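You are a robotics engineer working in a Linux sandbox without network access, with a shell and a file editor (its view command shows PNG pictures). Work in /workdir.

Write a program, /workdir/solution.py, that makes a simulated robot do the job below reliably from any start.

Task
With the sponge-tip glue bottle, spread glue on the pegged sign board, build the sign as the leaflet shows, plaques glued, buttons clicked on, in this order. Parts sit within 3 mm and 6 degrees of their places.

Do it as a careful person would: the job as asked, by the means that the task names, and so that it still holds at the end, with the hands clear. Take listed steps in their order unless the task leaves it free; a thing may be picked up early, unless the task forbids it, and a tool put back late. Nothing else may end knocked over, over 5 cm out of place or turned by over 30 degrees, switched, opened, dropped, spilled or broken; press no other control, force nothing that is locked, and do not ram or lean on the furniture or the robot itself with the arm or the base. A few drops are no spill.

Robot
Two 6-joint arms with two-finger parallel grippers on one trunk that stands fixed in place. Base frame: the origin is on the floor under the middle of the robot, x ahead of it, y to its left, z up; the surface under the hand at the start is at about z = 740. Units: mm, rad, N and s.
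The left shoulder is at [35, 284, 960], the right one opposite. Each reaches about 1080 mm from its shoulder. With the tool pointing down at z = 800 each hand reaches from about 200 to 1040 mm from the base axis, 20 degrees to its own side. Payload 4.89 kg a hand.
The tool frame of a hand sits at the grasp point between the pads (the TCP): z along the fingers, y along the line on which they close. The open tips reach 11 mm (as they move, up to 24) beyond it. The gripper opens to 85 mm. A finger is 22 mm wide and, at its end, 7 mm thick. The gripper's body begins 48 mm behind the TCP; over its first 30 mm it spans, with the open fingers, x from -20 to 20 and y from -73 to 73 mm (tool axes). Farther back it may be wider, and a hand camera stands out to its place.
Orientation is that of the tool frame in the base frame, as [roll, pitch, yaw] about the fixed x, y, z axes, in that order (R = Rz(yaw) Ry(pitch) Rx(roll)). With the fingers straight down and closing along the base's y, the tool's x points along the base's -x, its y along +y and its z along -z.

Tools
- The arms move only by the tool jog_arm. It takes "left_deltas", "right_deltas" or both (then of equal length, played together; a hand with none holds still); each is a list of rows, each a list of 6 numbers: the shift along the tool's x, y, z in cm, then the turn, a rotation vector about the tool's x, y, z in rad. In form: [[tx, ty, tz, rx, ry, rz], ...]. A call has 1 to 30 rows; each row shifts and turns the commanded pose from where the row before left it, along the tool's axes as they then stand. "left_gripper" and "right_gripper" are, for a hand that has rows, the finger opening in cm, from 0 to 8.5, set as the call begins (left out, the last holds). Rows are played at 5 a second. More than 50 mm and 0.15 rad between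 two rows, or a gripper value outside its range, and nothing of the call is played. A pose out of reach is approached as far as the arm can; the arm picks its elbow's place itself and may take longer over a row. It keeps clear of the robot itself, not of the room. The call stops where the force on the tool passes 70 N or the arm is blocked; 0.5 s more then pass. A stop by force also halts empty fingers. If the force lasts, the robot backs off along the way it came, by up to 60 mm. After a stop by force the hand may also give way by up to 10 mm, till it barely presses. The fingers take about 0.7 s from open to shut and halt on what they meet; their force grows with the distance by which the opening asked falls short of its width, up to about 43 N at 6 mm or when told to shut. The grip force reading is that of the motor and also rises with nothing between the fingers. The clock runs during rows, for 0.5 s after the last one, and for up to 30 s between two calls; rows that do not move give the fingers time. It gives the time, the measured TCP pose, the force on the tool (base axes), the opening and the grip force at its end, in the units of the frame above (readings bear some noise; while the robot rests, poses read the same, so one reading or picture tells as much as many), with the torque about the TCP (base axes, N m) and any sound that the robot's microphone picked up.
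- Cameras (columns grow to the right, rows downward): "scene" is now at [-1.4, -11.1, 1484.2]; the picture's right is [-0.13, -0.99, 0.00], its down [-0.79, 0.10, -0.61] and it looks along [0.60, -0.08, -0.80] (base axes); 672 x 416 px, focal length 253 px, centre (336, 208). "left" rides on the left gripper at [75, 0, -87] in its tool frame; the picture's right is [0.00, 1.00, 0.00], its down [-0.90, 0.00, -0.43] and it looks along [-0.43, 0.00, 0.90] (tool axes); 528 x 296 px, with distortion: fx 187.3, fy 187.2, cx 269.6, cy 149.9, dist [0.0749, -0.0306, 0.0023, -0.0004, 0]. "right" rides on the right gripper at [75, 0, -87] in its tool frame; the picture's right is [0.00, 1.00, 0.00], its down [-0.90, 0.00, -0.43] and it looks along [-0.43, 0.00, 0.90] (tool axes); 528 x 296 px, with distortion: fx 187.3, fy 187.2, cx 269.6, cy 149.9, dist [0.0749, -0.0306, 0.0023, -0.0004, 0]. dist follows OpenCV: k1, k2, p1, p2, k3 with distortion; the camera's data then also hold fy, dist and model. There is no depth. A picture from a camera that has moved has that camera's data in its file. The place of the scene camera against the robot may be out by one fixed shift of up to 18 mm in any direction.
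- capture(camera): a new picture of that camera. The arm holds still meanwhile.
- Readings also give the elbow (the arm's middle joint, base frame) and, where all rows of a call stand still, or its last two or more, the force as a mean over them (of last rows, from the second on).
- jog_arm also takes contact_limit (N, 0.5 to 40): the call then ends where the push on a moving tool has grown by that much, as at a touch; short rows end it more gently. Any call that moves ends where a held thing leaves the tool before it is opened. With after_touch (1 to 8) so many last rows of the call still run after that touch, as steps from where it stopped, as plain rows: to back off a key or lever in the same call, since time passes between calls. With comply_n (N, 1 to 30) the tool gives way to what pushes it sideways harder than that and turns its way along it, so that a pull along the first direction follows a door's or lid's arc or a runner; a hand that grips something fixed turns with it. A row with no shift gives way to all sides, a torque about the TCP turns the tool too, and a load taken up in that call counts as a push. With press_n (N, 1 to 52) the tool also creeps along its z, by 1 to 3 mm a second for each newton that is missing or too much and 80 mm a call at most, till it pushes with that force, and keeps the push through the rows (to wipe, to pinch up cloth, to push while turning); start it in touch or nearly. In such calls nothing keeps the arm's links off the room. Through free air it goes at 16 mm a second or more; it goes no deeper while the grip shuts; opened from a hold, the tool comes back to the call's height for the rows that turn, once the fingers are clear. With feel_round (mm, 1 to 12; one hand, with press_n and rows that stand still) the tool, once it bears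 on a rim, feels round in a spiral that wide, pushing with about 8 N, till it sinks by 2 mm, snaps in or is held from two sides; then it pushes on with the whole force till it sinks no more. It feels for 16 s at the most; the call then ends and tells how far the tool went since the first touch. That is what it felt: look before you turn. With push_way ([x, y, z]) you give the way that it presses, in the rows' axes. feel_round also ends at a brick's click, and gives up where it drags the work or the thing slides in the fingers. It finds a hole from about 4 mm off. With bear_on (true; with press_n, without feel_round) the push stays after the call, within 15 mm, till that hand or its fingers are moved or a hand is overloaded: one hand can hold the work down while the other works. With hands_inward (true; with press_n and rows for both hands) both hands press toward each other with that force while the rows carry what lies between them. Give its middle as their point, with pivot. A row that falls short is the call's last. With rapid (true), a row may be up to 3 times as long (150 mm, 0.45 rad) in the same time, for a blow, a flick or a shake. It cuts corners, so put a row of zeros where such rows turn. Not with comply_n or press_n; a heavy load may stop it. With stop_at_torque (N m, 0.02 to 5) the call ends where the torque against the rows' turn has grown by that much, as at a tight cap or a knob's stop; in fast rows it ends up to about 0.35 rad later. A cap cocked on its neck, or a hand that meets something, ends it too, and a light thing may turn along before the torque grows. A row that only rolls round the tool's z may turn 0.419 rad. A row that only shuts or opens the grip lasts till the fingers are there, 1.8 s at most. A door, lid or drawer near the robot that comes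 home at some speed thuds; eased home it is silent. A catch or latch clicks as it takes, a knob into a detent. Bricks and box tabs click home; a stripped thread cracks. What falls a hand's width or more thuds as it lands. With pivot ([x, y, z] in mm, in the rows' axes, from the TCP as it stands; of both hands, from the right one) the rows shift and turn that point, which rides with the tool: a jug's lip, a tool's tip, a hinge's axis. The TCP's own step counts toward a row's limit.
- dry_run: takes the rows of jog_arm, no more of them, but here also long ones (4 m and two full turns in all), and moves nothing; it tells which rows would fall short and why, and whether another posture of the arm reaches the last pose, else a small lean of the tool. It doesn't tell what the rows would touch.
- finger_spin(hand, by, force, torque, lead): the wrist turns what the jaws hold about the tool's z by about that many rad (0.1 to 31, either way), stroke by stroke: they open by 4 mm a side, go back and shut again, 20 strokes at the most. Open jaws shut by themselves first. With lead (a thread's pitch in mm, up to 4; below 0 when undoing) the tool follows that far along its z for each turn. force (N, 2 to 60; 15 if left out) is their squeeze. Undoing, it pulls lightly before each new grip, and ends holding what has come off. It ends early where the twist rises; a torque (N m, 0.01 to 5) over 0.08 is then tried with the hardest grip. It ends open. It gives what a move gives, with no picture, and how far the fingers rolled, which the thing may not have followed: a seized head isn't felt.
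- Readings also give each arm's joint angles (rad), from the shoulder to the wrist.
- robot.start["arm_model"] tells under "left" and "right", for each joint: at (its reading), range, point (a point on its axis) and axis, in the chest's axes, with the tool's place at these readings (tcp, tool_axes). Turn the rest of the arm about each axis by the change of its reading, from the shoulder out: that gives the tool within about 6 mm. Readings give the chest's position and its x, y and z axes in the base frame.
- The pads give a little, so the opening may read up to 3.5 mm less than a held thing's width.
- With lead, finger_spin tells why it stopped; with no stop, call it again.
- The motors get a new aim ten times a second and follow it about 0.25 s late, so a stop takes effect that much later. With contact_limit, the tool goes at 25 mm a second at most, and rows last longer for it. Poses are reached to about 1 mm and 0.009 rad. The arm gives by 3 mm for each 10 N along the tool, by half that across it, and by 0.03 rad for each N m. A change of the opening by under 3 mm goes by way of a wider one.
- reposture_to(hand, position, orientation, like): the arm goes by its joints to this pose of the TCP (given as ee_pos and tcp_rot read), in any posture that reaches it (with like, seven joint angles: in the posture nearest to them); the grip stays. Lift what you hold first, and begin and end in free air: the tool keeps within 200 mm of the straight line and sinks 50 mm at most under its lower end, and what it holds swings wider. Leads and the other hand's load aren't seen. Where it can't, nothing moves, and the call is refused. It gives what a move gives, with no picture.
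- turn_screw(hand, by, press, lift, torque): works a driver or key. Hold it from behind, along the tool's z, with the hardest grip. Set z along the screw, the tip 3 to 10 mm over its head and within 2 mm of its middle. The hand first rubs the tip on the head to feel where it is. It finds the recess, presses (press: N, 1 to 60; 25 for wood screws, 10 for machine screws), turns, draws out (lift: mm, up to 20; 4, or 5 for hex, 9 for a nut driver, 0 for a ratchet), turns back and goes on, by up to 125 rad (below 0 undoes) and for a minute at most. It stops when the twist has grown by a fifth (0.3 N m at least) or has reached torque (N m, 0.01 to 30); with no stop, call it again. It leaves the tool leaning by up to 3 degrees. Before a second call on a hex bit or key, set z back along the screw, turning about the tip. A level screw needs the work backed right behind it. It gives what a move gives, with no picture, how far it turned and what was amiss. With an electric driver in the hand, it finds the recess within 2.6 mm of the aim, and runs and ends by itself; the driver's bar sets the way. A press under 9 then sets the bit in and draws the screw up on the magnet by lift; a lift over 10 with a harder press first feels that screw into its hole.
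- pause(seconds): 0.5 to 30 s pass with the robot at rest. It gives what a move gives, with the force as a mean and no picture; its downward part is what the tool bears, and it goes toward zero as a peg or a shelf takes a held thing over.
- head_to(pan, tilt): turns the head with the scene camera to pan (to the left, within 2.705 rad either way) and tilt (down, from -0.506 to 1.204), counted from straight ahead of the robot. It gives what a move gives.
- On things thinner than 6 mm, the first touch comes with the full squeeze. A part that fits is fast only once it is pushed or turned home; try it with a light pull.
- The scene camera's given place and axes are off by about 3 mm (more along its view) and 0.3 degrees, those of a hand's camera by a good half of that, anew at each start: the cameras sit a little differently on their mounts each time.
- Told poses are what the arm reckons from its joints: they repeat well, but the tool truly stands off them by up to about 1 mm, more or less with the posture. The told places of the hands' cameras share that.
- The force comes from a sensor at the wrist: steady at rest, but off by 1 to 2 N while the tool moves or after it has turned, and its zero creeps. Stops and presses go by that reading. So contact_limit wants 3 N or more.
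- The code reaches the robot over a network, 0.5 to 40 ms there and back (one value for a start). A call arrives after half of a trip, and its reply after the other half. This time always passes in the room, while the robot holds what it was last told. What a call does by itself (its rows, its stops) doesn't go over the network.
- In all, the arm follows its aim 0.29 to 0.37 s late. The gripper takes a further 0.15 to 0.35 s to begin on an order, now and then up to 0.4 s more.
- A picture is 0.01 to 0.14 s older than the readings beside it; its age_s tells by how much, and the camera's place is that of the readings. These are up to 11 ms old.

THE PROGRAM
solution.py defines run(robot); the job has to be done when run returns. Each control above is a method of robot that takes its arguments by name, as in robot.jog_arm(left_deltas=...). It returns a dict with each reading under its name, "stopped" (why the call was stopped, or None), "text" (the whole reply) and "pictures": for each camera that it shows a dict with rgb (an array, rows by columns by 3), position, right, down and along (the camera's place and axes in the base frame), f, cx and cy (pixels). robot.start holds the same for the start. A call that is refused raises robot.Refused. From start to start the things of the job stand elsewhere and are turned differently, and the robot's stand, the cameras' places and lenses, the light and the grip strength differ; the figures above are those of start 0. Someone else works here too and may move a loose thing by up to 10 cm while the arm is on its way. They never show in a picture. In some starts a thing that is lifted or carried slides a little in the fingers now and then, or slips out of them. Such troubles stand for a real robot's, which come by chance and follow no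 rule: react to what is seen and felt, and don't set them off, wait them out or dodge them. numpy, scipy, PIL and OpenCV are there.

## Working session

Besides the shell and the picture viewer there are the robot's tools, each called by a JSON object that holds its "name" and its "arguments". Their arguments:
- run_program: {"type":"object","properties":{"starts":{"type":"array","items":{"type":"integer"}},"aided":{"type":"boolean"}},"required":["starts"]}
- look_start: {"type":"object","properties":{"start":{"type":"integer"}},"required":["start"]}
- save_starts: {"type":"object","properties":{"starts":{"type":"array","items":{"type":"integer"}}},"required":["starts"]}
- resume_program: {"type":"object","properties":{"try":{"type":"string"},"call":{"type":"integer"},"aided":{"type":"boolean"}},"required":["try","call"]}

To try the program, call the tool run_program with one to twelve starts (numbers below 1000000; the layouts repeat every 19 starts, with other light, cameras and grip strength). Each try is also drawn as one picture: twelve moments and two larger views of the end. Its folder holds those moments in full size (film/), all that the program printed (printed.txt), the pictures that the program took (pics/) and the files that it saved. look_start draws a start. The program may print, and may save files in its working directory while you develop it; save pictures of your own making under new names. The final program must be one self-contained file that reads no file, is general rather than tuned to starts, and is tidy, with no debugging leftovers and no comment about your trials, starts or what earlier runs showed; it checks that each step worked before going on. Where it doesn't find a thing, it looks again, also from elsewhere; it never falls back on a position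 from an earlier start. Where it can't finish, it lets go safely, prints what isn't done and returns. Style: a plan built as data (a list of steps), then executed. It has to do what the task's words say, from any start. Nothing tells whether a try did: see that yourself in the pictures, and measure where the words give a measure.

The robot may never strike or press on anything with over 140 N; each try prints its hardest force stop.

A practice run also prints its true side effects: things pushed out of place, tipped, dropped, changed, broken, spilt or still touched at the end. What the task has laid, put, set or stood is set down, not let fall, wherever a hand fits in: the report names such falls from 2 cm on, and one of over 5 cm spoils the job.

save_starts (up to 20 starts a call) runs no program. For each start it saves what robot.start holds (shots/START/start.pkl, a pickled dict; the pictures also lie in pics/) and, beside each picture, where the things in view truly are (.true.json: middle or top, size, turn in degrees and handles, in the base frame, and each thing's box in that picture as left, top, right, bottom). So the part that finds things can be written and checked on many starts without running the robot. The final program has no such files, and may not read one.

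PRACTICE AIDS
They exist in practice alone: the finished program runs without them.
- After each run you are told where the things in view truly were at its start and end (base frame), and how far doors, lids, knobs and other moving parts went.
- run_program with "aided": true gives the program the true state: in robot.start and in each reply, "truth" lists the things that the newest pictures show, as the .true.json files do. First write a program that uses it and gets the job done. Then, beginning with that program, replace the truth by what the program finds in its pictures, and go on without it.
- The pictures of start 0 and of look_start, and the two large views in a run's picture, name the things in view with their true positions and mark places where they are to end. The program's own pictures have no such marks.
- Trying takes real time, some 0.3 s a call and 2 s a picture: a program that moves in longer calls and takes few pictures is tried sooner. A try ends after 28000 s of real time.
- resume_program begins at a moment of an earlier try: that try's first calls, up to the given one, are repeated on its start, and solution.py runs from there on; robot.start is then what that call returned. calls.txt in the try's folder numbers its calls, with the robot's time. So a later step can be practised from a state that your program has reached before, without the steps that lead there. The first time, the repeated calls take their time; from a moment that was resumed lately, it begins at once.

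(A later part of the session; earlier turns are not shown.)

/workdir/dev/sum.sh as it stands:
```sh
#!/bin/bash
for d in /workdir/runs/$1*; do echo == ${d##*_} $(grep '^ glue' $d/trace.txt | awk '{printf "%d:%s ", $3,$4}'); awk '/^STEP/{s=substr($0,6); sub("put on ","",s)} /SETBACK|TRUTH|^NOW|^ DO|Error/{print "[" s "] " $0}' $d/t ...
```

```bash
cd /workdir && cat src/50_search.py; cat dev/hooks.py dev/hooks2.py dev/st.sh
```

```text
# ---------------------------------------------------------------------------------------------
# Finding things
# ---------------------------------------------------------------------------------------------

class Chart:
    """The views merged into maps of the table as seen from straight above."""
    CELL = 2.0
    BORDER = 90     # cells

    def __init__(self, views, low, high):
        self.views, self.layers = views, {}
        self.masks = [view.clear.copy() for view in views]
        self.grid = np.stack(np.meshgrid(*(np.arange(a, b, self.CELL, dtype=np.float32)
                                           for a, b in zip(low, high)), indexing="ij"), -1)

    def blank(self, things):
        """Leaves out of the maps what is accounted for."""
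        for thing, (view, mask) in itertools.product(things, zip(self.views, self.masks)):
            view.cover(thing.cloud(), mask)
            self.layers = {}

    def layer(self, cue, z):
        """A colour cue as it looks if what shows it lies at that height."""
        if (cue, z) not in self.layers:
            size = self.grid.shape[1::-1]
            coarse = cv2.resize(self.grid, (size[0] // 3, size[1] // 3))
            points = np.dstack([coarse, np.full(coarse.shape[:2], z)])
            total, weights = np.float32(0), np.float32(0.003)
            for view, mask in zip(self.views, self.masks):
                nearness = (300 / norm(place_of(view.camera) - points, axis=2)) ** 6
                pixels = cv2.resize(np.float32(view.project(points)), size)
                weight = sample(mask, pixels) * cv2.resize(np.float32(nearness), size)
                total, weights = total + weight * sample(view.cue(cue), pixels), weights + weight
            self.layers[cue, z] = np.pad(total / weights, self.BORDER, "edge")
        return self.layers[cue, z]

    def seeds(self, kind, ground, count):
        """The poses in which a kind of thing matches the maps best, for each way of lying."""
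        rows, columns = self.grid.shape[:2]
        points, cues, weights = zip(*(kind.probes or outline_probes(kind)))
        for _, attitudes in itertools.groupby(kind.attitudes, lambda pose: pose[2, 3]):
            attitudes = list(attitudes)
            scores = np.zeros((len(attitudes), rows, columns), np.float32)
            for score, attitude in zip(scores, attitudes):
                cells = np.rint(apply(attitude, points) / (self.CELL, self.CELL, 6)).astype(int)
                for (row, column, z), cue, weight in zip(cells, cues, weights):
                    layer = self.layer(cue, ground + 6 * z)[row + self.BORDER:, column + self.BORDER:]
                    score += np.float32(weight) * layer[:rows, :columns]
            best = scores.max(0)
            peaks = np.argwhere((best >= cv2.dilate(best, np.ones((7, 7)))) & (best > 0.03))
            for row, column in sorted(peaks, key=lambda peak: -best[tuple(peak)])[:count]:
                yield shift(*self.grid[row, column], ground) @ attitudes[scores[:, row, column].argmax()]


def outline_probes(kind, most=80):
    """Pairs of points on both sides of the colour's borders, as many facing each way."""
    edges = kind.shape.seen_from(1e5 * UP)[0]
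    edges = edges[edges["tinted"] & (edges["at"][:, 2] > 0)]
    outs = unit(edges["out"] * (1, 1, 0))
    shares = np.cumsum(edges["length"] / ((outs @ outs.T) ** 2 @ edges["length"]))
    chosen = np.searchsorted(shares, shares[-1] * (np.arange(most) + 0.5) / most)
    return [(edges["at"][i] + side * min(2.5, 0.7 * kind.detail) * outs[i], kind.cue, -side / most)
            for side in (1, -1) for i in chosen]


def showing(views, kind, pose, least=0.2):
    """The nearest views in which a good part of a thing would show."""
    def share(view):
        return sample(view.clear, view.project(apply(pose, kind.cloud))[None]).mean()
    views = sorted(views, key=lambda view: norm(place_of(view.camera) - place_of(pose)))
    return [view for view in views if share(view) > least][:3]


def identify(views, kind, pose, behind=(), lean=0.06, lift=5.0, alone=False):
    """Fits a kind of thing from a rough pose, first by its colour and then by all its edges.

    Unless the pose is to be tried alone, the kind's lookalike poses are tried too.
    """
    views = showing(views, kind, pose)
    if not views:
        return Fit(pose, 0.0, 0.0)
    reach = kind.detail * views[0].focal[0] / norm(place_of(views[0].camera) - place_of(pose))
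    reaches = np.maximum(reach * np.array([1, 0.8, 0.7, 0.5, 0.3]), 1.5)

    def refined(seed):
        twist = 0.2 if kind.folds or np.sin(tilt_of(seed)) > 0.3 else 1e-3
        spread = np.array([8, 8, lift, lean, lean, twist])
        rough = fit(views, kind.shape, seed, spread / (1, 1, 2, 5, 5, 1), reaches[:2], kind.cue, behind)
        rough = fit(views, kind.shape, seed, spread, reaches[2:], kind.cue, behind, rough.pose)
        fine = fit(views, kind.shape, seed, spread, (2, 1.5, 1.2), None, behind, rough.pose)
        best = fine.pose if fine.score > 0.55 * rough.score else rough.pose
        return Fit(best if kind.folds else levelled(best), fine.score, fine.seen,
                   fine.miss + rough.miss, rough.score)

    others = kind.lookalikes(pose) if kind.lookalikes and not alone else []
    return max(map(refined, [pose] + others), key=lambda found: (
        found.belief - found.miss / 2 + hole_evidence(views, kind, found.pose) / 3))


def hole_evidence(views, kind, pose):
    """From -1 to 1: whether the holes that would face the cameras look darker than their rims."""
    spots = [(0, 0, 0)] + [point for point, _, _ in ring(5.5, 0, None, 0)]
    total, weights = 0.0, 0.5
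    for view, mouth in itertools.product(views, kind.mouths):
        pixels = view.project(apply(pose @ mouth, spots))[None]
        light = sample(view.image, pixels)[0].mean(1) + 0.005
        facing = unit(apply(inv(pose @ mouth), place_of(view.camera)))[2]
        weight = ramp(facing, 0.3, 0.6) * sample(view.clear, pixels).min()
        total += weight * (2 * ramp(light[0] / np.median(light[1:]), 1.0, 0.8) - 1)
        weights += weight
    return total / weights


def confirm(view, kind, pose, behind=()):
    """How well a view bears out, by edges and colour, that a thing has a pose."""
    edges, colour = (fit([view], kind.shape, pose, (0.5, 0.5, 0.3, 1e-3, 1e-3, 0.01), (2, 1.2), cue, behind)
                     for cue in (None, kind.cue if kind is not BOTTLE else None))
    return replace(edges, colour=colour.score)


def discover(chart, kind, count, known, ground=TABLE_Z + 4, guesses=()):
    """Up to count things of a kind that the chart's views show beside the known things."""
    found = []
    tall = [(thing.kind.shape, thing.pose) for thing in known if thing.kind in (BOTTLE, CUP)]
    others = [thing for thing in known if {kind, thing.kind} != {BOTTLE, CUP}]
    for seed in [*guesses, *chart.seeds(kind, ground, 6 + 5 * count)] if count else ():
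        rivals = others + [thing for thing in found if thing.score > 0.55]
        if not any(Thing(kind, seed).overlaps(other) for other in rivals):
            result = identify(chart.views, kind, seed, tall, lean=0.15 if kind is SNOWFLAKE else 0.06)
            found.append(Thing(kind, result.pose, result.belief))
    kept = []
    for thing in sorted(found, key=lambda thing: -thing.score):
        if thing.score > 0.3 and not any(thing.overlaps(other) for other in others + kept):
            kept.append(thing)
    return kept[:count]


def calibrate(views, shape, pose):
    """Finds how a hand's camera sits on its mount, and where the board is, from several views."""
    spread = (6, 6, 3, 0.002, 0.002, 0.03, 2, 2, 4, 0.004, 0.004, 0.007)
    numbers = np.zeros(12)

    def in_cameras(at):
        return [inv(view.told @ motion(at[6:])) @ nudged(pose, at) for view in views]

    for cue, reaches in (("dowel", (8, 6, 4, 3)), (None, (2, 1.5)), (None, (1.2, 1.2))):
        sightings = [Sighting(view, shape, nudged(pose, numbers), cue) for view in views]
        numbers = adjust(sightings, in_cameras, spread, reaches, numbers)
        for view in views:
            view.mount = motion(numbers[6:])
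    return motion(numbers[6:]), nudged(pose, numbers)




# ---- development hooks ----
import pickle, time, traceback
LOG = []
_look = Arm.look
def _look2(self):
    reply = self.robot.capture(camera=self.hand)
    v = View(reply["pictures"][self.hand], self.mount, self.pose, self.opening)
    v.index = sum(e[0] == 'view' for e in LOG)
    c = dict(reply["pictures"][self.hand]); c['rgb'] = cv2.imencode('.png', np.asarray(c['rgb']))[1]
    LOG.append(('view', dict(c, hand=self.hand, mount=self.mount, tool=self.pose, w=self.opening, t=reply.get('t'), truth=reply.get('truth'))))
    return v
Arm.look = _look2
TRACE = []
def note(*a):
    with np.printoptions(precision=2, suppress=True, linewidth=200):
        TRACE.append(' '.join(f'{x:.2f}' if isinstance(x, (float, np.floating)) else str(x) for x in a))
_read = Arm.read
def _read2(self, reply):
    self.reply = reply
    return _read(self, reply)
Arm.read = _read2
_play = Arm.play
def _play2(self, rows, opening=None, **options):
    want = self.pose
    for r in rows: want = want @ motion(np.array(r) * [10, 10, 10, 1, 1, 1])
    try:
        return _play(self, rows, opening, **options)
    finally:
        r = self.reply; options.pop('push_way', 0)
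        extra = {k: v for k, v in r.items() if not k.startswith(('left_', 'right_', 'chest', 'head', 'stopped in', 'hardest', 'stops so')) and 'joints allow' not in k and k not in ('stopped', 'text', 't', 'pictures', 'truth')}
        note('   .', r['t'], self.hand[0], len(rows), options, opening, 'at', place_of(self.pose), 'err', offset(want, self.pose) * [1, 1, 1, 1e3, 1e3, 1e3], 'F', r[self.hand + '_ft_force'], 'w', self.opening, (r['stopped'] or '')[:150].replace('the force on the tool changed by as much as was asked', 'TOUCH').split('; the commanded')[0], extra or '')
Arm.play = _play2
def dump():
    pickle.dump(LOG, open('log.pkl', 'wb')); open('trace.txt', 'w').write('\n'.join(TRACE) + '\n')
K6 = np.array([1, 1, 1, 1e3, 1e3, 1e3])
MAXSET = 4
def wrapm(cls, name, after=None, before=None):
    f = getattr(cls, name)
    def g(self, *a, **k):
        b = before(self, *a) if before else None
        r = f(self, *a, **k)
        if after: after(self, r, b, *a)
        return r
    setattr(cls, name, g)
FITS = []
_fit = fit
def fit(*a, **k):
    r = _fit(*a, **k); FITS.append(r); return r
_identify = identify
def identify(*a, **k):
    n = len(FITS); r = _identify(*a, **k); del FITS[n:]; FITS.append(Fit(r.pose, r.score, r.seen, r.colour)); return r
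def state(j): return dict(board=j.board, mounted=[(t.kind.name, t.pose) for t in j.mounted], loose=[(t.kind.name, t.pose) for t in j.loose], leaflet=j.leaflet and j.leaflet.pose, middle=j.middle)
def _sv(j, r, b, *a):
    LOG.append(('survey', dict(state(j), mats=j.mats, views=(b, nviews()))))
    note('SURVEY', b, nviews(), 'board', place_of(j.board), 'leaf', place_of(j.leaflet.pose), j.leaflet.score, '; '.join(f'{t.kind.name} {t.score:.2f}' + (f' {np.rint(place_of(t.pose))} t{np.degrees(tilt_of(t.pose)):.0f}' if t.kind in (BUTTON, BOTTLE, SNOWFLAKE) or t.score < .5 else '') for t in j.loose), 'N', len(j.loose) + len(j.mounted))
def nviews(): return sum(e[0] == 'view' for e in LOG)
wrapm(Workplace, 'survey', _sv, lambda *a: nviews())
def _rf(j, r, b, thing, views):
    LOG.append(('refit', dict(kind=thing.kind.name, before=b[0], after=thing.pose, ok=r, views=[v.index for v in views])))
    f = FITS[b[1]:]
    note(' refit', thing.kind.name, [v.index for v in views], r, np.array([x.score for x in f]), 'col', f[0].colour, 'moved', offset(b[0], thing.pose) * K6, 'z', thing.pose[2, 3], 'tilt', np.degrees(tilt_of(f[0].pose)), np.degrees(tilt_of(thing.pose)))
wrapm(Handling, 'refit', _rf, lambda j, t, v: (t.pose, len(FITS)))
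wrapm(Handling, 'best_grasp', lambda j, g, b, *a: g and note(' choose', g.arm.hand, place_of(g.thing.pose), 'merit', g.merit, 'hold', place_of(g.hold), 'w', g.width, 'tilt', 180 - np.degrees(tilt_of(g.thing.pose @ g.hold)), 'room', clearance(g.thing.pose @ g.hold, g.width, j.around(g.thing.pose, g.thing))))
def _ll(j, v, b, arm):
    LOG.append(('load', dict(state(j), kind=arm.held.kind.name, before=b[0], after=arm.held.pose, view=v.index)))
    note(' load', arm.held.kind.name, v.index, np.array([x.score for x in FITS[b[1]:]]), 'change', offset(b[0], arm.held.pose) * K6, 'loose', offset(b[0], inv(arm.pose) @ FITS[-1].pose) * K6)
wrapm(Handling, 'look_at_load', _ll, lambda j, arm: (arm.held.pose, len(FITS)))
wrapm(Job, 'follow_board', lambda j, r, b, v: note(' board', v.index, FITS[-1].score, FITS[-1].seen, (offset(b, j.board) * K6)[[0, 1, 5]]), lambda j, v: j.board)
def _cs(j, r, b, arm, part, place):
    LOG.append(('seat', dict(state(j), view=nviews() - 1)))
    note(' seat', part.kind.name, np.array([f.score for f in FITS[-2:]]), 'by touch', offset(j.board @ place, part.pose)[:3])
wrapm(Job, 'check_seat', _cs, lambda *a: len(FITS))
class TooMany(Exception): pass
NSET = [0]
def _si(self, text):
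    Exception.__init__(self, text); NSET[0] += 1
    note('SETBACK', text, 'view', nviews() - 1, np.array([f.score for f in FITS[-3:]]), [f.name for f in traceback.extract_stack()[-6:-1] if f.name != 'g'])
    if NSET[0] > MAXSET: raise TooMany(text)
Setback.__init__ = _si
_execute = execute
def execute(job, step, *a):
    global JOB
    JOB = job; note('STEP', step.text); LOG.append(('step', dict(state(job), text=step.text, glued_at=dict(job.glued_at), bottle_home=job.bottle_home, mats=job.mats, mounts={a.hand: a.mount for a in job.arms}))); r = _execute(job, step, *a); dump(); return r
_run = run
def run(robot):
    try: _run(robot)
    except TooMany as e: print('too many setbacks', e)
    except Exception: note(traceback.format_exc()); print('crash')
    LOG.append(('end', state(JOB))); print('setbacks', NSET[0]); dump()
wrapm(Job, 'glue_share', lambda j, r, b, v, y: note(' glue', v.index, y, r))

_settle = Arm.settle
def _settle2(self, goal, points, *a):
    n = len(TRACE); _settle(self, goal, points, *a); k = len(TRACE) - n; last = TRACE[-1]; del TRACE[n:]; TRACE.append(last + f' settle x{k}')
Arm.settle = _settle2
SEEN = []
def _truth(self, v, b):
    for t in LOG[-1][1]['truth'] or ():
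        c = np.array(t['centre'])
        if not any(n == t['name'] and norm(c - p) < 4 for n, p in SEEN):
            SEEN.append((t['name'], c))
            if JOB.surveys and any(w in t['name'] for w in ('glue','pegged','gingham','drilled','rail','gold','cup','stand')) and not any(norm(c[:2] - x.pose[:2, 3]) < 4 for x in JOB.loose + JOB.on_board() + [Thing(BOARD, JOB.board)] + [Thing(a.held.kind, a.pose @ a.held.pose) for a in JOB.arms if a.held]):
                note('TRUTH surprise', v.index, t['name'], c, t['yaw'], t['tilt'])
wrapm(Arm, 'look', _truth)

for _n in ('drag_out','put_aside','find_again'): wrapm(Handling,_n,None,lambda j,*a,_n=_n: note(' DO',_n))
for _n in ('tip_over','tamp'): wrapm(Job,_n,None,lambda j,*a,_n=_n: note(' DO',_n))
wrapm(Job,'sticks',lambda j,r,b,*a: note(' sticks',r))
wrapm(Job,'roll_over',None,lambda j,*a: note(' DO roll_over'))
wrapm(Job,'__init__',lambda j,r,b,robot: LOG.append(('model',dict(arm_model=robot.start['arm_model']))))
#!/bin/bash
# st.sh RUN 'step text' [from-pattern] [width]
awk -v s="$2" -v f="${3:-STEP}" '/^STEP/{p=index($0,s)>0; q=0} p&&$0~f{q=1} q' /workdir/runs/$1/trace.txt | grep -v "rapid.*85.00" | sed -e 's/err \[[^]]*\]//' -e "s/'//g" -e 's/ None at//' -e 's/stopped in row//' -e 's/  */ /g' -e 's/(\(left\|right\) hand)//' | cut -c1-${4:-170}
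```

```bash
cd /workdir && tail -15 runs/020_start19/trace.txt | cut -c1-200; dev/sum.sh 020_start29 150; dev/sum.sh 020_start36 150; dev/sum.sh 020_start25 150
```

```text
                                                     ~~~~~~~~^^^^^^^^^^^^^^^^^^^^^^^^^^^^^^
  File "solution.py", line 1951, in execute
    return step.action(job, *step.arguments)
           ~~~~~~~~~~~^^^^^^^^^^^^^^^^^^^^^^
  File "solution.py", line 1899, in free_hands
    (self.stand_bottle if arm.held.kind is BOTTLE else self.put_aside)(arm)
    ~~~~~~~~~~~~~~~~~~~~~~~~~~~~~~~~~~~~~~~~~~~~~~~~~~~~~~~~~~~~~~~~~~^^^^^
  File "solution.py", line 1655, in stand_bottle
    place = self.free_places(BOTTLE, [np.eye(4)], home, room_wanted=8)[0]
            ~~~~~~~~~~~~~~~~^^^^^^^^^^^^^^^^^^^^^^^^^^^^^^^^^^^^^^^^^^
  File "solution.py", line 1440, in free_places
    spots = near[:2, 3] + steps
            ~~~~^^^^^^^
TypeError: 'NoneType' object is not subscriptable

== start29
[find the board and the parts] NOW found gold snowflake [115. 140.  -4.] tilt 20 d 1.48 view 22
[find the board and the parts] NOW LOST long frame rail [365.   6.   2.] tilt 0 d 8.78 view 22
[plaque 1 of 3] TRUTH surprise 24 gingham plaque [853. 192. 744.] 171.00 0
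[plaque 1 of 3]  DO find_again
[plaque 1 of 3] TRUTH surprise 25 gingham plaque [862. 183. 744.] 171.00 0
[plaque 1 of 3] NOW DROP 0.60 [-90.65 118.29  56.9 ]
[plaque 1 of 3] SETBACK dropped view 28 [0.69 0.69 0.89] [execute, execute, mount, thread, _trav2]
[plaque 1 of 3] TRUTH surprise 29 gingham plaque [720. 107. 754.] 151.00 4
[plaque 1 of 3] NOW found gold snowflake [116. 141.  -4.] tilt 20 d 2.04 view 39
[red H 1 of 3] SETBACK stopped in row 10 (left hand): the held thing left the tool view 66 [0.94 0.94 0.86] [thread, _trav2, follow, _play2, play]
[red H 1 of 3] TRUTH surprise 67 drilled red h letter [670.  52. 756.] 113.00 28
[red H 1 of 3] NOW LOST drilled red h letter [-92.  79.   2.] tilt 28 d 7.26 view 77
[red H 1 of 3]  DO find_again
[red H 1 of 3]  DO drag_out
[red H 1 of 3]  DO find_again
[red H 1 of 3] TRUTH surprise 86 drilled red o letter [673. 213. 752.] -94.00 0
[red H 1 of 3] TRUTH surprise 86 drilled green h letter [505. 118. 752.] 125.00 0
[red H 1 of 3] TRUTH surprise 86 drilled green o letter [438. 209. 752.] 25.00 0
[red H 1 of 3] TRUTH surprise 86 drilled red h letter [639. 404. 750.] 62.00 11
[green H 2 of 3] TRUTH surprise 96 drilled green h letter [591.  18. 794.] 90.00 0
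[green H 2 of 3] TRUTH surprise 97 drilled green h letter [591.  18. 768.] 90.00 0
[red H 3 of 3]  DO find_again
[red O 1 of 3]  DO find_again
[red O 1 of 3] NOW DROP 0.58 [12.02 92.78 42.89]
[red O 1 of 3] SETBACK dropped view 114 [0.81 0.81 0.88] [execute, execute, mount, thread, _trav2]
[red O 1 of 3] TRUTH surprise 115 drilled red o letter [681.  47. 757.] -89.00 32
[red O 1 of 3] NOW found drilled red o letter [-86.  90.   3.] tilt 32 d 4.71 view 125
[red O 1 of 3] NOW LOST drilled green h letter [-57.  -0.  14.] tilt 0 d 29.70 view 125
[red O 1 of 3] NOW LOST long frame rail [366.   8.   2.] tilt 0 d 13.58 view 125
[red O 1 of 3]  DO tip_over
[red O 1 of 3] SETBACK there is no room to turn the red O over view 127 [0.8  0.79 0.79] [execute, mount, fetch, tip_over]
[red O 1 of 3]  DO put_aside
[red O 1 of 3] NOW LOST drilled green h letter [-57.   0.  14.] tilt 0 d 29.65 view 138
[long rail 1 of 2] NOW DROP 0.87 [-72.59   0.55  52.9 ]
[long rail 1 of 2] SETBACK dropped view 165 [0.44 0.61 0.55] [execute, execute, mount, thread, _trav2]
[long rail 1 of 2] TRUTH surprise 166 long frame rail [606.  -8. 784.] -91.00 0
[long rail 1 of 2] NOW LOST drilled green h letter [-57.   1.  14.] tilt 0 d 29.70 view 176
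[long rail 1 of 2]  DO tamp
[long rail 1 of 2] SETBACK the long rail doesnt go home view 179 [0.77 0.75 0.75] [execute, execute, mount, tamp]
[long rail 1 of 2] NOW LOST drilled green h letter [-58.   1.  14.] tilt 20 d 20.88 view 190
[long rail 1 of 2] NOW LOST long frame rail [-72.   1.  28.] tilt 6 d 19.44 view 190
[long rail 1 of 2]  DO tamp
[long rail 1 of 2] SETBACK the long rail doesnt go home view 196 [0.75 0.74 0.74] [execute, execute, mount, tamp]
[long rail 1 of 2] NOW LOST drilled green h letter [-58.   2.  14.] tilt 20 d 14.67 view 207
[long rail 1 of 2] NOW LOST long frame rail [-72.   1.  28.] tilt 6 d 14.43 view 207
[long rail 1 of 2]  DO tamp
[long rail 1 of 2] SETBACK the long rail doesnt go home view 210 [0.79 0.73 0.74] [execute, execute, mount, tamp]
[long rail 1 of 2] TRUTH surprise 211 drilled green h letter [595.  18. 769.] 77.00 16
[long rail 1 of 2] NOW LOST drilled green h letter [-57.   3.  15.] tilt 16 d 22.80 view 221
[long rail 1 of 2] NOW LOST long frame rail [-73.   0.  28.] tilt 6 d 27.16 view 221
[long rail 1 of 2]  DO find_again
[long rail 1 of 2]  DO tamp
[long rail 1 of 2] SETBACK the long rail doesnt go home view 228 [0.74 0.67 0.67] [execute, execute, mount, tamp]
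[long rail 1 of 2] NOW FAILED the long rail doesnt go home
[long rail 2 of 2] SETBACK stopped in row 4 (right hand): the held thing left the tool view 234 [0.74 0.72 0.84] [_trav2, travel, follow, _play2, play
[long rail 2 of 2] NOW LOST drilled green h letter [-58.   4.  14.] tilt 16 d 26.10 view 245
[long rail 2 of 2] NOW LOST long frame rail [-73.  -0.  28.] tilt 5 d 24.52 view 245
[long rail 2 of 2]  DO find_again
[long rail 2 of 2]  DO drag_out
[long rail 2 of 2] SETBACK stopped in row 6 (right hand): the held thing left the tool view 258 [0.37 0.36 0.71] [_trav2, travel, follow, _play2, play
[long rail 2 of 2] TRUTH surprise 259 pegged sign board [591. -79. 761.] -88.00 0
[long rail 2 of 2] TRUTH surprise 259 gingham plaque [685. -76. 758.] 92.00 0
[long rail 2 of 2] TRUTH surprise 259 drilled red h letter [684. -49. 768.] 92.00 0
[long rail 2 of 2] TRUTH surprise 259 drilled red o letter [ 686. -103.  768.] -88.00 0
[long rail 2 of 2] TRUTH surprise 259 gingham plaque [498. -82. 758.] 92.00 0
[long rail 2 of 2] TRUTH surprise 259 drilled green h letter [591. -21. 768.] 87.00 3
[long rail 2 of 2] TRUTH surprise 259 drilled green o letter [ 593. -105.  768.] -88.00 0
[long rail 2 of 2] TRUTH surprise 259 gingham plaque [591. -79. 758.] 91.00 0
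[long rail 2 of 2] TRUTH surprise 259 drilled red h letter [496. -55. 768.] -89.00 0
[long rail 2 of 2] TRUTH surprise 259 drilled red o letter [ 499. -109.  768.] -88.00 0
[long rail 2 of 2] TRUTH surprise 259 short frame rail [738. -74. 764.] 92.00 0
[long rail 2 of 2] TRUTH surprise 259 gold snowflake [545. -81. 759.] -28.00 0
[long rail 2 of 2] TRUTH surprise 259 long frame rail [588. -21. 784.] 86.00 5
[long rail 2 of 2] TRUTH surprise 259 short frame rail [444. -84. 764.] 92.00 0
[long rail 2 of 2] NOW LOST drilled green h letter [-57.   2.  14.] tilt 3 d 11.30 view 269
[long rail 2 of 2] NOW LOST long frame rail [-57.  -1.  30.] tilt 5 d 22.21 view 269
[long rail 2 of 2]  DO drag_out
[long rail 2 of 2]  DO find_again
[long rail 2 of 2]  DO drag_out
[long rail 2 of 2]  DO drag_out
[long rail 2 of 2]  DO find_again
[long rail 2 of 2]  DO drag_out
[long rail 2 of 2] SETBACK no hand can get at the long rail view 285 [0.28 0.33 0.15] [mount, fetch, take, drag_out]
[long rail 2 of 2] NOW LOST drilled green h letter [-57.   1.  14.] tilt 4 d 30.27 view 296
[long rail 2 of 2] NOW LOST long frame rail [-59.  -2.  30.] tilt 6 d 35.97 view 296
[button 1 of 4] TRUTH surprise 304 pegged sign board [604. -54. 761.] -78.00 0
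[button 1 of 4] TRUTH surprise 304 gingham plaque [696. -35. 758.] 102.00 0
[button 1 of 4] TRUTH surprise 304 drilled red h letter [690.  -8. 768.] 102.00 0
[button 1 of 4] TRUTH surprise 304 drilled red o letter [701. -61. 768.] -79.00 0
[button 1 of 4] TRUTH surprise 304 gingham plaque [511. -73. 758.] 102.00 0
[button 1 of 4] TRUTH surprise 304 drilled green h letter [594.   3. 768.] 96.00 4
[button 1 of 4] TRUTH surprise 304 drilled green o letter [609. -80. 768.] -79.00 0
[button 1 of 4] TRUTH surprise 304 gingham plaque [604. -54. 758.] 101.00 0
[button 1 of 4] TRUTH surprise 304 drilled red h letter [506. -47. 768.] -78.00 0
[button 1 of 4] TRUTH surprise 304 drilled red o letter [517. -99. 768.] -78.00 0
[button 1 of 4] TRUTH surprise 304 long frame rail [ 618. -124.  764.] -78.00 0
[button 1 of 4] TRUTH surprise 304 short frame rail [748. -24. 764.] 102.00 0
[button 1 of 4] TRUTH surprise 304 gold snowflake [558. -64. 759.] -18.00 0
[button 1 of 4] TRUTH surprise 304 long frame rail [590.   5. 784.] 96.00 6
[button 1 of 4] TRUTH surprise 304 short frame rail [460. -84. 764.] 102.00 0
[button 1 of 4] SETBACK the board has moved view 304 [0.97 0.09 0.09] [execute, mount, thread, follow_board]
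[button 1 of 4]  DO put_aside
[button 1 of 4] NOW LOST drilled green h letter [-57.   2.  14.] tilt 4 d 30.32 view 315
[button 1 of 4] NOW LOST long frame rail [-59.  -1.  30.] tilt 5 d 35.67 view 315
[button 1 of 4]  DO drag_out
[button 1 of 4]  DO drag_out
[button 1 of 4]  DO drag_out
[button 1 of 4]  DO drag_out
[button 1 of 4]  DO drag_out
[button 1 of 4]  DO find_again
[button 1 of 4]  DO drag_out
[button 1 of 4] SETBACK the hand met something above the long rail view 333 [0.13 0.12 0.24] [clear_board, take, drag_out, hover]
[button 1 of 4] NOW LOST drilled green h letter [-57.   2.  14.] tilt 0 d 19.36 view 344
[button 1 of 4] NOW LOST long frame rail [-58.  -0.  30.] tilt 4 d 34.00 view 344
[button 1 of 4]  DO drag_out
[button 1 of 4] SETBACK no hand can get at the long rail view 343 [0.43 0.78 0.42] [mount, clear_board, take, drag_out]
[button 1 of 4] NOW LOST drilled green h letter [-57.   2.  14.] tilt 0 d 17.16 view 354
[button 1 of 4]  DO put_aside
[button 1 of 4] TRUTH surprise 357 pegged sign board [685. 279. 765.] 32.00 1
[button 1 of 4] TRUTH surprise 357 gingham plaque [635. 360. 763.] -148.00 1
[button 1 of 4] TRUTH surprise 357 drilled red h letter [612. 345. 773.] -148.00 1
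[button 1 of 4] TRUTH surprise 357 drilled red o letter [658. 373. 772.] 32.00 1
[button 1 of 4] TRUTH surprise 357 gingham plaque [735. 199. 761.] -148.00 1
[button 1 of 4] TRUTH surprise 357 drilled green h letter [637. 248. 773.] -142.00 1
[button 1 of 4] TRUTH surprise 357 drilled green o letter [708. 294. 772.] 32.00 1
[button 1 of 4] TRUTH surprise 357 gingham plaque [685. 280. 762.] -149.00 1
[button 1 of 4] TRUTH surprise 357 drilled red h letter [712. 186. 772.] 32.00 1
[button 1 of 4] TRUTH surprise 357 drilled red o letter [757. 214. 771.] 32.00 1
[button 1 of 4] TRUTH surprise 357 long frame rail [745. 318. 767.] 32.00 1
[button 1 of 4] TRUTH surprise 357 short frame rail [607. 404. 769.] -148.00 1
[button 1 of 4] TRUTH surprise 357 gold snowflake [709. 240. 763.] 92.00 1
[button 1 of 4] TRUTH surprise 357 long frame rail [611. 232. 770.] -142.00 4
[button 1 of 4] TRUTH surprise 357 short frame rail [762. 155. 767.] -148.00 1
[button 1 of 4]  DO find_again
[button 1 of 4] SETBACK the board has moved view 364 [0.99 0.   0.  ] [execute, mount, thread, follow_board]
[button 1 of 4]  DO put_aside
[button 1 of 4] NOW LOST drilled green h letter [57.  2. 19.] tilt 1 d 17.38 view 375
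[button 1 of 4] NOW LOST long frame rail [88.  2. 16.] tilt 4 d 16.71 view 375
[button 1 of 4]  DO drag_out
[button 1 of 4]  DO find_again
[button 1 of 4]  DO put_aside
[button 1 of 4] SETBACK the board has moved view 388 [1.   0.36 0.38] [execute, mount, thread, follow_board]
[button 1 of 4] NOW FAILED the board has moved
== start36
[find the board and the parts] NOW found drilled red h letter [-418.  -63.   -2.] tilt 13 d 1.10 view 22
[find the board and the parts] NOW found gold snowflake [110. 146.  -4.] tilt 19 d 3.24 view 22
[plaque 1 of 3] NOW DROP 0.50 [-105.09   54.7    47.22]
[plaque 1 of 3] SETBACK dropped view 24 [0.73 0.73 0.86] [execute, execute, mount, thread, _trav2]
[plaque 1 of 3] TRUTH surprise 25 gingham plaque [402. 155. 750.] 38.00 0
[plaque 1 of 3] NOW found drilled red h letter [-419.  -63.   -2.] tilt 13 d 1.29 view 35
[plaque 1 of 3] NOW found gold snowflake [109. 146.  -4.] tilt 19 d 1.25 view 35
[plaque 2 of 3] SETBACK stopped in row 8 (left hand): the held thing left the tool view 42 [0.7  0.7  0.88] [_trav2, travel, follow, _play2, play]
[plaque 2 of 3] TRUTH surprise 43 gingham plaque [526. 349. 750.] -65.00 0
[plaque 2 of 3] NOW found drilled red h letter [-418.  -64.   -2.] tilt 13 d 1.23 view 53
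[plaque 2 of 3] NOW found gold snowflake [109. 146.  -4.] tilt 19 d 0.76 view 53
[plaque 3 of 3]  DO drag_out
[plaque 3 of 3] TRUTH surprise 58 drilled red h letter [309. 427. 747.] 171.00 1
[plaque 3 of 3] TRUTH surprise 59 drilled red h letter [305. 441. 746.] 173.00 0
[plaque 3 of 3]  DO find_again
[plaque 3 of 3]  DO drag_out
[plaque 3 of 3]  DO find_again
[plaque 3 of 3] TRUTH surprise 66 drilled red o letter [519. 193. 752.] -172.00 0
[plaque 3 of 3] TRUTH surprise 66 drilled green h letter [320. 107. 752.] 118.00 0
[plaque 3 of 3] TRUTH surprise 66 drilled green o letter [267. 194. 752.] -103.00 0
[plaque 3 of 3] TRUTH surprise 66 gingham plaque [252. 305. 750.] 78.00 8
[plaque 3 of 3] TRUTH surprise 66 drilled red h letter [498.  79. 752.] -99.00 0
[plaque 3 of 3] TRUTH surprise 66 drilled red o letter [414.  86. 752.] 124.00 0
[plaque 3 of 3]  DO drag_out
[plaque 3 of 3]  DO find_again
[plaque 3 of 3] TRUTH surprise 71 drilled red o letter [531. 186. 752.] -172.00 0
[plaque 3 of 3] TRUTH surprise 71 drilled green h letter [333.  98. 752.] 118.00 0
[plaque 3 of 3] TRUTH surprise 71 drilled green o letter [280. 186. 752.] -103.00 0
[plaque 3 of 3] TRUTH surprise 71 gingham plaque [264. 294. 750.] 79.00 9
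[plaque 3 of 3] TRUTH surprise 71 drilled red h letter [511.  72. 752.] -99.00 0
[plaque 3 of 3] TRUTH surprise 71 drilled red o letter [426.  78. 752.] 125.00 0
[plaque 3 of 3]  DO drag_out
[plaque 3 of 3]  DO find_again
[plaque 3 of 3] TRUTH surprise 76 drilled red o letter [547. 167. 752.] -175.00 0
[plaque 3 of 3] TRUTH surprise 76 drilled green h letter [344.  91. 752.] 115.00 0
[plaque 3 of 3] TRUTH surprise 76 drilled green o letter [296. 182. 752.] -106.00 0
[plaque 3 of 3] TRUTH surprise 76 gingham plaque [289. 290. 750.] 77.00 0
[plaque 3 of 3] TRUTH surprise 76 drilled red h letter [520.  58. 752.] -94.00 0
[plaque 3 of 3] TRUTH surprise 76 drilled red o letter [436.  66. 752.] 121.00 0
[red H 1 of 3]  DO find_again
[green H 2 of 3]  DO find_again
[red H 3 of 3]  DO find_again
[red O 1 of 3]  DO find_again
[red O 1 of 3]  DO find_again
[red O 1 of 3] NOW DROP 0.70 [26.44 94.71 42.35]
[red O 1 of 3] SETBACK dropped view 130 [0.84 0.84 0.86] [execute, execute, mount, thread, _trav2]
[red O 1 of 3] TRUTH surprise 131 drilled red o letter [453.  32. 766.] 125.00 5
[red O 3 of 3] NOW DROP 0.80 [ 27.46 -93.86  39.5 ]
[red O 3 of 3] SETBACK dropped view 153 [0.85 0.84 0.74] [execute, execute, mount, thread, _trav2]
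[red O 3 of 3] TRUTH surprise 154 drilled red o letter [308. -65. 774.] 93.00 17
[red O 3 of 3] NOW found drilled red o letter [ 20. -77.  21.] tilt 17 d 2.97 view 164
[red O 3 of 3]  DO put_aside
[red O 3 of 3] SETBACK there is no room for the red O view 166 [0.79 0.79 0.78] [mount, fetch, take, put_aside]
[red O 3 of 3]  DO put_aside
[button 1 of 4] NOW DROP 0.89 [-71.77 143.28  49.2 ]
[button 1 of 4] SETBACK dropped view 204 [0.3 0.3 1. ] [execute, execute, mount, thread, _trav2]
< truncated lines 217-295 >
...pped view 289 [1.  1.  0.4] [execute, execute, mount, thread, _trav2]
[button 2 of 4]  DO drag_out
[button 2 of 4]  DO find_again
[button 2 of 4] TRUTH surprise 303 pegged sign board [385.  82. 761.] -45.00 0
[button 2 of 4] TRUTH surprise 303 gingham plaque [385.  82. 758.] -45.00 0
[button 2 of 4] TRUTH surprise 303 drilled red h letter [300.  35. 768.] -45.00 0
[button 2 of 4] TRUTH surprise 303 drilled red o letter [471. 129. 768.] 135.00 0
[button 2 of 4] TRUTH surprise 303 gingham plaque [452. 148. 758.] -45.00 0
[button 2 of 4] TRUTH surprise 303 drilled green h letter [366. 101. 768.] 135.00 0
[button 2 of 4] TRUTH surprise 303 drilled green o letter [404.  63. 768.] -45.00 0
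[button 2 of 4] TRUTH surprise 303 gingham plaque [319.  16. 758.] 135.00 0
[button 2 of 4] TRUTH surprise 303 drilled red h letter [433. 168. 768.] -45.00 0
[button 2 of 4] TRUTH surprise 303 drilled red o letter [338.  -3. 768.] 135.00 0
[button 2 of 4] TRUTH surprise 303 long frame rail [436.  31. 764.] -45.00 0
[button 2 of 4] TRUTH surprise 303 short frame rail [489. 186. 764.] -45.00 0
[button 2 of 4] TRUTH surprise 303 gold snowflake [419. 115. 759.] -47.00 0
[button 2 of 4] TRUTH surprise 303 long frame rail [334. 134. 764.] -45.00 0
[button 2 of 4] TRUTH surprise 303 short frame rail [281. -21. 764.] 135.00 0
[button 2 of 4] SETBACK the fingers met something beside the button view 307 [0.53 0.35 0.91] [mount, fetch, take, pick_up, close_on]
[button 2 of 4]  DO drag_out
[button 2 of 4]  DO find_again
[button 2 of 4] TRUTH surprise 321 pegged sign board [408. 120. 761.] -52.00 0
[button 2 of 4] TRUTH surprise 321 gingham plaque [408. 119. 758.] -51.00 0
[button 2 of 4] TRUTH surprise 321 drilled red h letter [318.  82. 768.] -52.00 0
[button 2 of 4] TRUTH surprise 321 drilled red o letter [498. 157. 768.] 129.00 0
[button 2 of 4] TRUTH surprise 321 gingham plaque [482. 178. 758.] -51.00 0
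[button 2 of 4] TRUTH surprise 321 drilled green h letter [392. 141. 768.] 129.00 0
[button 2 of 4] TRUTH surprise 321 drilled green o letter [425.  98. 768.] -52.00 0
[button 2 of 4] TRUTH surprise 321 gingham plaque [335.  61. 758.] 128.00 0
[button 2 of 4] TRUTH surprise 321 drilled red h letter [465. 199. 768.] -51.00 0
[button 2 of 4] TRUTH surprise 321 drilled red o letter [352.  40. 768.] 128.00 0
[button 2 of 4] TRUTH surprise 321 long frame rail [453.  63. 764.] -52.00 0
[button 2 of 4] TRUTH surprise 321 short frame rail [523. 212. 764.] -52.00 0
[button 2 of 4] TRUTH surprise 321 gold snowflake [445. 149. 759.] -54.00 0
[button 2 of 4] TRUTH surprise 321 long frame rail [363. 176. 764.] -52.00 0
[button 2 of 4] TRUTH surprise 321 short frame rail [293.  28. 764.] 128.00 0
[button 2 of 4] SETBACK the fingers met something beside the button view 325 [0.74 0.75 0.9 ] [mount, fetch, take, pick_up, close_on]
[button 2 of 4]  DO drag_out
[button 2 of 4]  DO find_again
[button 2 of 4] TRUTH surprise 339 pegged sign board [338. 156. 761.] -67.00 0
[button 2 of 4] TRUTH surprise 339 gingham plaque [338. 156. 758.] -66.00 0
[button 2 of 4] TRUTH surprise 339 drilled red h letter [241. 143. 768.] -67.00 0
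[button 2 of 4] TRUTH surprise 339 drilled red o letter [435. 168. 768.] 113.00 0
[button 2 of 4] TRUTH surprise 339 gingham plaque [424. 194. 758.] -66.00 0
[button 2 of 4] TRUTH surprise 339 drilled green h letter [327. 180. 768.] 114.00 0
[button 2 of 4] TRUTH surprise 339 drilled green o letter [348. 131. 768.] -66.00 0
[button 2 of 4] TRUTH surprise 339 gingham plaque [251. 119. 758.] 114.00 0
[button 2 of 4] TRUTH surprise 339 drilled red h letter [413. 218. 768.] -65.00 0
[button 2 of 4] TRUTH surprise 339 drilled red o letter [263.  93. 768.] 114.00 0
[button 2 of 4] TRUTH surprise 339 long frame rail [367.  90. 764.] -67.00 0
[button 2 of 4] TRUTH surprise 339 short frame rail [473. 214. 764.] -67.00 0
[button 2 of 4] TRUTH surprise 339 gold snowflake [380. 175. 759.] -69.00 0
[button 2 of 4] TRUTH surprise 339 long frame rail [310. 222. 764.] -67.00 0
[button 2 of 4] TRUTH surprise 339 short frame rail [203.  98. 764.] 114.00 0
[button 2 of 4]  DO drag_out
[button 2 of 4]  DO drag_out
[button 2 of 4]  DO find_again
[button 2 of 4] TRUTH surprise 350 pegged sign board [370. 188. 761.] -72.00 0
[button 2 of 4] TRUTH surprise 350 gingham plaque [370. 189. 758.] -72.00 0
[button 2 of 4] TRUTH surprise 350 drilled red h letter [273. 184. 768.] -72.00 0
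[button 2 of 4] TRUTH surprise 350 drilled red o letter [468. 192. 768.] 108.00 0
[button 2 of 4] TRUTH surprise 350 gingham plaque [460. 218. 758.] -71.00 0
[button 2 of 4] TRUTH surprise 350 drilled green h letter [362. 214. 768.] 108.00 0
[button 2 of 4] TRUTH surprise 350 drilled green o letter [379. 162. 768.] -72.00 0
[button 2 of 4] TRUTH surprise 350 gingham plaque [281. 159. 758.] 109.00 0
[button 2 of 4] TRUTH surprise 350 drilled red h letter [451. 243. 768.] -70.00 0
[button 2 of 4] TRUTH surprise 350 drilled red o letter [290. 133. 768.] 108.00 0
[button 2 of 4] TRUTH surprise 350 long frame rail [393. 120. 764.] -72.00 0
[button 2 of 4] TRUTH surprise 350 short frame rail [510. 235. 764.] -72.00 0
[button 2 of 4] TRUTH surprise 350 gold snowflake [415. 203. 759.] -73.00 0
[button 2 of 4] TRUTH surprise 350 long frame rail [347. 256. 764.] -72.00 0
[button 2 of 4] TRUTH surprise 350 short frame rail [231. 142. 764.] 108.00 0
[button 2 of 4]  DO drag_out
[button 2 of 4]  DO drag_out
[button 2 of 4] SETBACK the button cant be picked up view 357 [0.52 0.48 0.37] [execute, execute, mount, fetch, take]
[button 2 of 4]  DO drag_out
[button 2 of 4]  DO find_again
[button 2 of 4] TRUTH surprise 371 pegged sign board [425. 192. 761.] -78.00 0
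[button 2 of 4] TRUTH surprise 371 drilled red h letter [327. 198. 768.] -78.00 0
[button 2 of 4] TRUTH surprise 371 drilled red o letter [522. 186. 768.] 102.00 0
[button 2 of 4] TRUTH surprise 371 gingham plaque [516. 212. 758.] -78.00 0
[button 2 of 4] TRUTH surprise 371 drilled green h letter [419. 218. 768.] 102.00 0
[button 2 of 4] TRUTH surprise 371 drilled green o letter [430. 165. 768.] -78.00 0
[button 2 of 4] TRUTH surprise 371 gingham plaque [332. 172. 758.] 102.00 0
[button 2 of 4] TRUTH surprise 371 drilled red o letter [338. 146. 768.] 102.00 0
[button 2 of 4] TRUTH surprise 371 long frame rail [440. 122. 764.] -78.00 0
[button 2 of 4] TRUTH surprise 371 short frame rail [569. 223. 764.] -78.00 0
[button 2 of 4] TRUTH surprise 371 gold snowflake [470. 202. 759.] -79.00 0
[button 2 of 4] TRUTH surprise 371 long frame rail [409. 262. 764.] -78.00 0
[button 2 of 4] SETBACK the fingers met something beside the button view 375 [0.75 0.72 0.84] [mount, fetch, take, pick_up, close_on]
[button 2 of 4] NOW FAILED the fingers met something beside the button
== start25 115:1.00 73:1.00 21:1.00 -21:1.00 -73:1.00 -115:1.00 -73:1.00 -115:1.00
[find the board and the parts] NOW found sponge-tip glue bottle [159. 214.  24.] tilt 50 d 1.30 view 22
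[spread the glue] NOW DROP 0.50 [ 96.92 111.11  83.65]
[spread the glue] SETBACK dropped view 24 [0.76 0.77 0.77] [execute, spread_glue, <genexpr>, stroke, _trav2]
[spread the glue] TRUTH surprise 25 sponge-tip glue bottle [612. -85. 770.] -25.00 90
[spread the glue] NOW found sponge-tip glue bottle [ 45. 121.  16.] tilt 90 d 1.91 view 35
[spread the glue]  DO put_aside
[spread the glue] SETBACK there is no room for the glue bottle view 37 [0.61 0.59 0.59] [execute, spread_glue, take, put_aside]
[spread the glue] SETBACK the hand cant take the glue bottle there as it holds it view 37 [0.61 0.59 0.59] [execute, execute, free_hands, stand_bottle
[spread the glue] SETBACK the hand cant take the glue bottle there as it holds it view 37 [0.61 0.59 0.59] [execute, execute, free_hands, stand_bottle
[spread the glue] SETBACK the hand cant take the glue bottle there as it holds it view 37 [0.61 0.59 0.59] [execute, execute, free_hands, stand_bottle
[spread the glue] NOW FAILED the hand cant take the glue bottle there as it holds it
[spread the glue] SETBACK the hand cant take the glue bottle there as it holds it view 37 [0.61 0.59 0.59] [execute, execute, free_hands, stand_bottle
[put the bottle back]  DO drag_out
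[put the bottle back]  DO find_again
[plaque 2 of 3] NOW DROP 1 [-0.62  0.43 37.28]
[plaque 2 of 3] SETBACK dropped view 76 [0.75 0.75 0.86] [execute, glue_on, mount, thread, _trav2]
[plaque 2 of 3] NOW LOST gingham plaque [ 0. -1.  4.] tilt 0 d 94.69 view 87
[plaque 2 of 3] SETBACK the glue doesnt hold the plaque view 92 [0.44 0.45 0.64] [execute, execute, execute, glue_on, mount]
[plaque 2 of 3]  DO put_aside
[plaque 2 of 3]  DO tamp
[snowflake 2 of 2] NOW DROP 0.98 [  0.43 -47.43  28.  ]
[snowflake 2 of 2] SETBACK dropped view 126 [0.86 0.85 0.42] [execute, execute, mount, thread, _trav2]
[snowflake 2 of 2] TRUTH surprise 127 gold snowflake [445. -53. 764.] 153.00 22
[snowflake 2 of 2] NOW LOST gold snowflake [ 14. -46.  10.] tilt 22 d 14.44 view 137
[short rail 2 of 2] NOW DROP 0.60 [ 42.99 -93.64  73.99]
[short rail 2 of 2] SETBACK dropped view 179 [0.47 0.5  0.79] [execute, execute, mount, thread, _trav2]
[short rail 2 of 2] TRUTH surprise 180 short frame rail [ 423. -107.  768.] -128.00 75
[short rail 2 of 2] NOW found short frame rail [ 67. -69.  14.] tilt 75 d 1.77 view 190
[short rail 2 of 2]  DO drag_out
[short rail 2 of 2]  DO find_again
[short rail 2 of 2] TRUTH surprise 195 sponge-tip glue bottle [ 482. -218.  795.] 108.00 0
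[short rail 2 of 2] TRUTH surprise 195 long frame rail [ 511. -377.  756.] -87.00 0
[short rail 2 of 2] TRUTH surprise 195 long frame rail [ 514. -427.  756.] -87.00 0
[short rail 2 of 2]  DO drag_out
[short rail 2 of 2]  DO find_again
[short rail 2 of 2] TRUTH surprise 200 long frame rail [ 443. -445.  756.] -87.00 0
[short rail 2 of 2]  DO find_again
[short rail 2 of 2]  DO drag_out
[short rail 2 of 2]  DO find_again
[short rail 2 of 2] TRUTH surprise 209 long frame rail [ 392. -455.  756.] -89.00 0
[short rail 2 of 2] TRUTH surprise 214 sponge-tip glue bottle [319.  20. 795.] 113.00 16
[short rail 2 of 2] TRUTH surprise 214 pegged sign board [485. 118. 761.] -95.00 0
[short rail 2 of 2] TRUTH surprise 214 gingham plaque [485. 118. 758.] -95.00 0
[short rail 2 of 2] TRUTH surprise 214 drilled red h letter [394. 154. 768.] -95.00 0
[short rail 2 of 2] TRUTH surprise 214 drilled red o letter [577.  82. 768.] 85.00 0
[short rail 2 of 2] TRUTH surprise 214 gingham plaque [579. 109. 759.] 85.00 0
[short rail 2 of 2] TRUTH surprise 214 drilled green h letter [488. 145. 768.] 85.00 0
[short rail 2 of 2] TRUTH surprise 214 drilled green o letter [483.  91. 768.] -95.00 0
[short rail 2 of 2] TRUTH surprise 214 gingham plaque [392. 127. 758.] 85.00 0
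[short rail 2 of 2] TRUTH surprise 214 drilled red h letter [581. 136. 769.] 85.00 0
[short rail 2 of 2] TRUTH surprise 214 drilled red o letter [389. 100. 768.] 85.00 0
[short rail 2 of 2] TRUTH surprise 214 long frame rail [ 334. -151.  756.] -94.00 0
[short rail 2 of 2] TRUTH surprise 214 short frame rail [632. 105. 764.] 85.00 0
[short rail 2 of 2] TRUTH surprise 214 gold snowflake [439. 122. 759.] 144.00 0
[short rail 2 of 2] TRUTH surprise 214 long frame rail [346. -30. 803.] 0.00 1
[short rail 2 of 2] TRUTH surprise 214 short frame rail [389.  51. 765.] -175.00 85
[short rail 2 of 2] SETBACK the short rail has shifted in the fingers view 214 [0.71 0.14 0.16] [execute, mount, thread, look_at_load]
[short rail 2 of 2]  DO put_aside
[short rail 2 of 2] TRUTH surprise 215 long frame rail [ 427. -506.  750.] -45.00 0
[short rail 2 of 2] NOW found sponge-tip glue bottle [ 116. -158.   41.] tilt 15 d 3.82 view 225
[short rail 2 of 2] NOW LOST long frame rail [ 283. -126.    2.] tilt 0 d 8.12 view 225
[short rail 2 of 2] NOW LOST short frame rail [ 77. -90.  11.] tilt 79 d 9.16 view 225
[short rail 2 of 2]  DO roll_over
[short rail 2 of 2]  DO put_aside
[long rail 1 of 2]  DO find_again
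[long rail 2 of 2] SETBACK stopped in row 7 (right hand): the held thing left the tool view 244 [0.82 0.76 0.81] [_trav2, travel, follow, _play2, play
[long rail 2 of 2] TRUTH surprise 245 long frame rail [ 423. -508.  750.] -46.00 0
[long rail 2 of 2] NOW found sponge-tip glue bottle [ 116. -158.   41.] tilt 15 d 3.59 view 255
[long rail 2 of 2] NOW found short frame rail [  -1. -147.   10.] tilt 180 d 0.67 view 255
[button 3 of 4] NOW DROP 0.40 [177.22 191.85  22.04]
[button 3 of 4] SETBACK dropped view 272 [1.   1.   0.39] [execute, execute, mount, thread, _trav2]
[button 3 of 4] NOW found sponge-tip glue bottle [ 116. -158.   41.] tilt 15 d 2.01 view 283
[button 3 of 4] NOW found short frame rail [  -1. -147.   10.] tilt 180 d 0.62 view 283
[button 3 of 4] NOW found sponge-tip glue bottle [ 116. -158.   41.] tilt 15 d 2.08 view 293
[button 3 of 4] NOW found short frame rail [  -1. -147.   10.] tilt 180 d 0.62 view 293
[button 4 of 4]  DO find_again
[button 4 of 4] SETBACK the button has gone view 301 [0. 0. 0.] [fetch, take, pick_up, find_again]
[button 4 of 4] NOW found sponge-tip glue bottle [ 116. -158.   41.] tilt 15 d 2.12 view 312
[button 4 of 4] NOW found short frame rail [  -1. -147.   10.] tilt 180 d 0.91 view 312
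[button 4 of 4] NOW found sponge-tip glue bottle [ 116. -158.   41.] tilt 15 d 1.80 view 322
[button 4 of 4] NOW found short frame rail [  -1. -147.   10.] tilt 180 d 0.73 view 322
[button 4 of 4] SETBACK no button is in sight view 321 [0.07 0.27 0.11] [execute, execute, mount, threaded, all_of]
[button 4 of 4] NOW found sponge-tip glue bottle [ 116. -159.   41.] tilt 15 d 3.83 view 332
[button 4 of 4] NOW found short frame rail [  -1. -147.   10.] tilt 180 d 0.80 view 332
[button 4 of 4] NOW found sponge-tip glue bottle [ 116. -158.   41.] tilt 15 d 2.08 view 342
[button 4 of 4] NOW found short frame rail [  -1. -147.   10.] tilt 180 d 0.95 view 342
[button 4 of 4] SETBACK no button is in sight view 341 [0.17 0.24 0.16] [execute, execute, mount, threaded, all_of]
[button 4 of 4] NOW found sponge-tip glue bottle [ 116. -158.   41.] tilt 15 d 1.78 view 352
[button 4 of 4] NOW found short frame rail [  -1. -147.   10.] tilt 180 d 0.73 view 352
[button 4 of 4] NOW found sponge-tip glue bottle [ 116. -158.   41.] tilt 15 d 2.00 view 362
[button 4 of 4] NOW found short frame rail [  -0. -147.   10.] tilt 180 d 0.54 view 362
[button 4 of 4] SETBACK no button is in sight view 361 [0.19 0.05 0.23] [execute, execute, mount, threaded, all_of]
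[button 4 of 4] NOW found sponge-tip glue bottle [ 115. -159.   41.] tilt 15 d 1.51 view 372
[button 4 of 4] NOW found short frame rail [  -1. -147.   10.] tilt 180 d 1.13 view 372
[button 4 of 4] NOW found sponge-tip glue bottle [ 116. -158.   41.] tilt 15 d 2.50 view 382
[button 4 of 4] NOW found short frame rail [  -1. -147.   10.] tilt 180 d 0.67 view 382
[button 4 of 4] SETBACK no button is in sight view 381 [0.09 0.03 0.25] [execute, execute, mount, threaded, all_of]
[button 4 of 4] NOW FAILED no button is in sight
```

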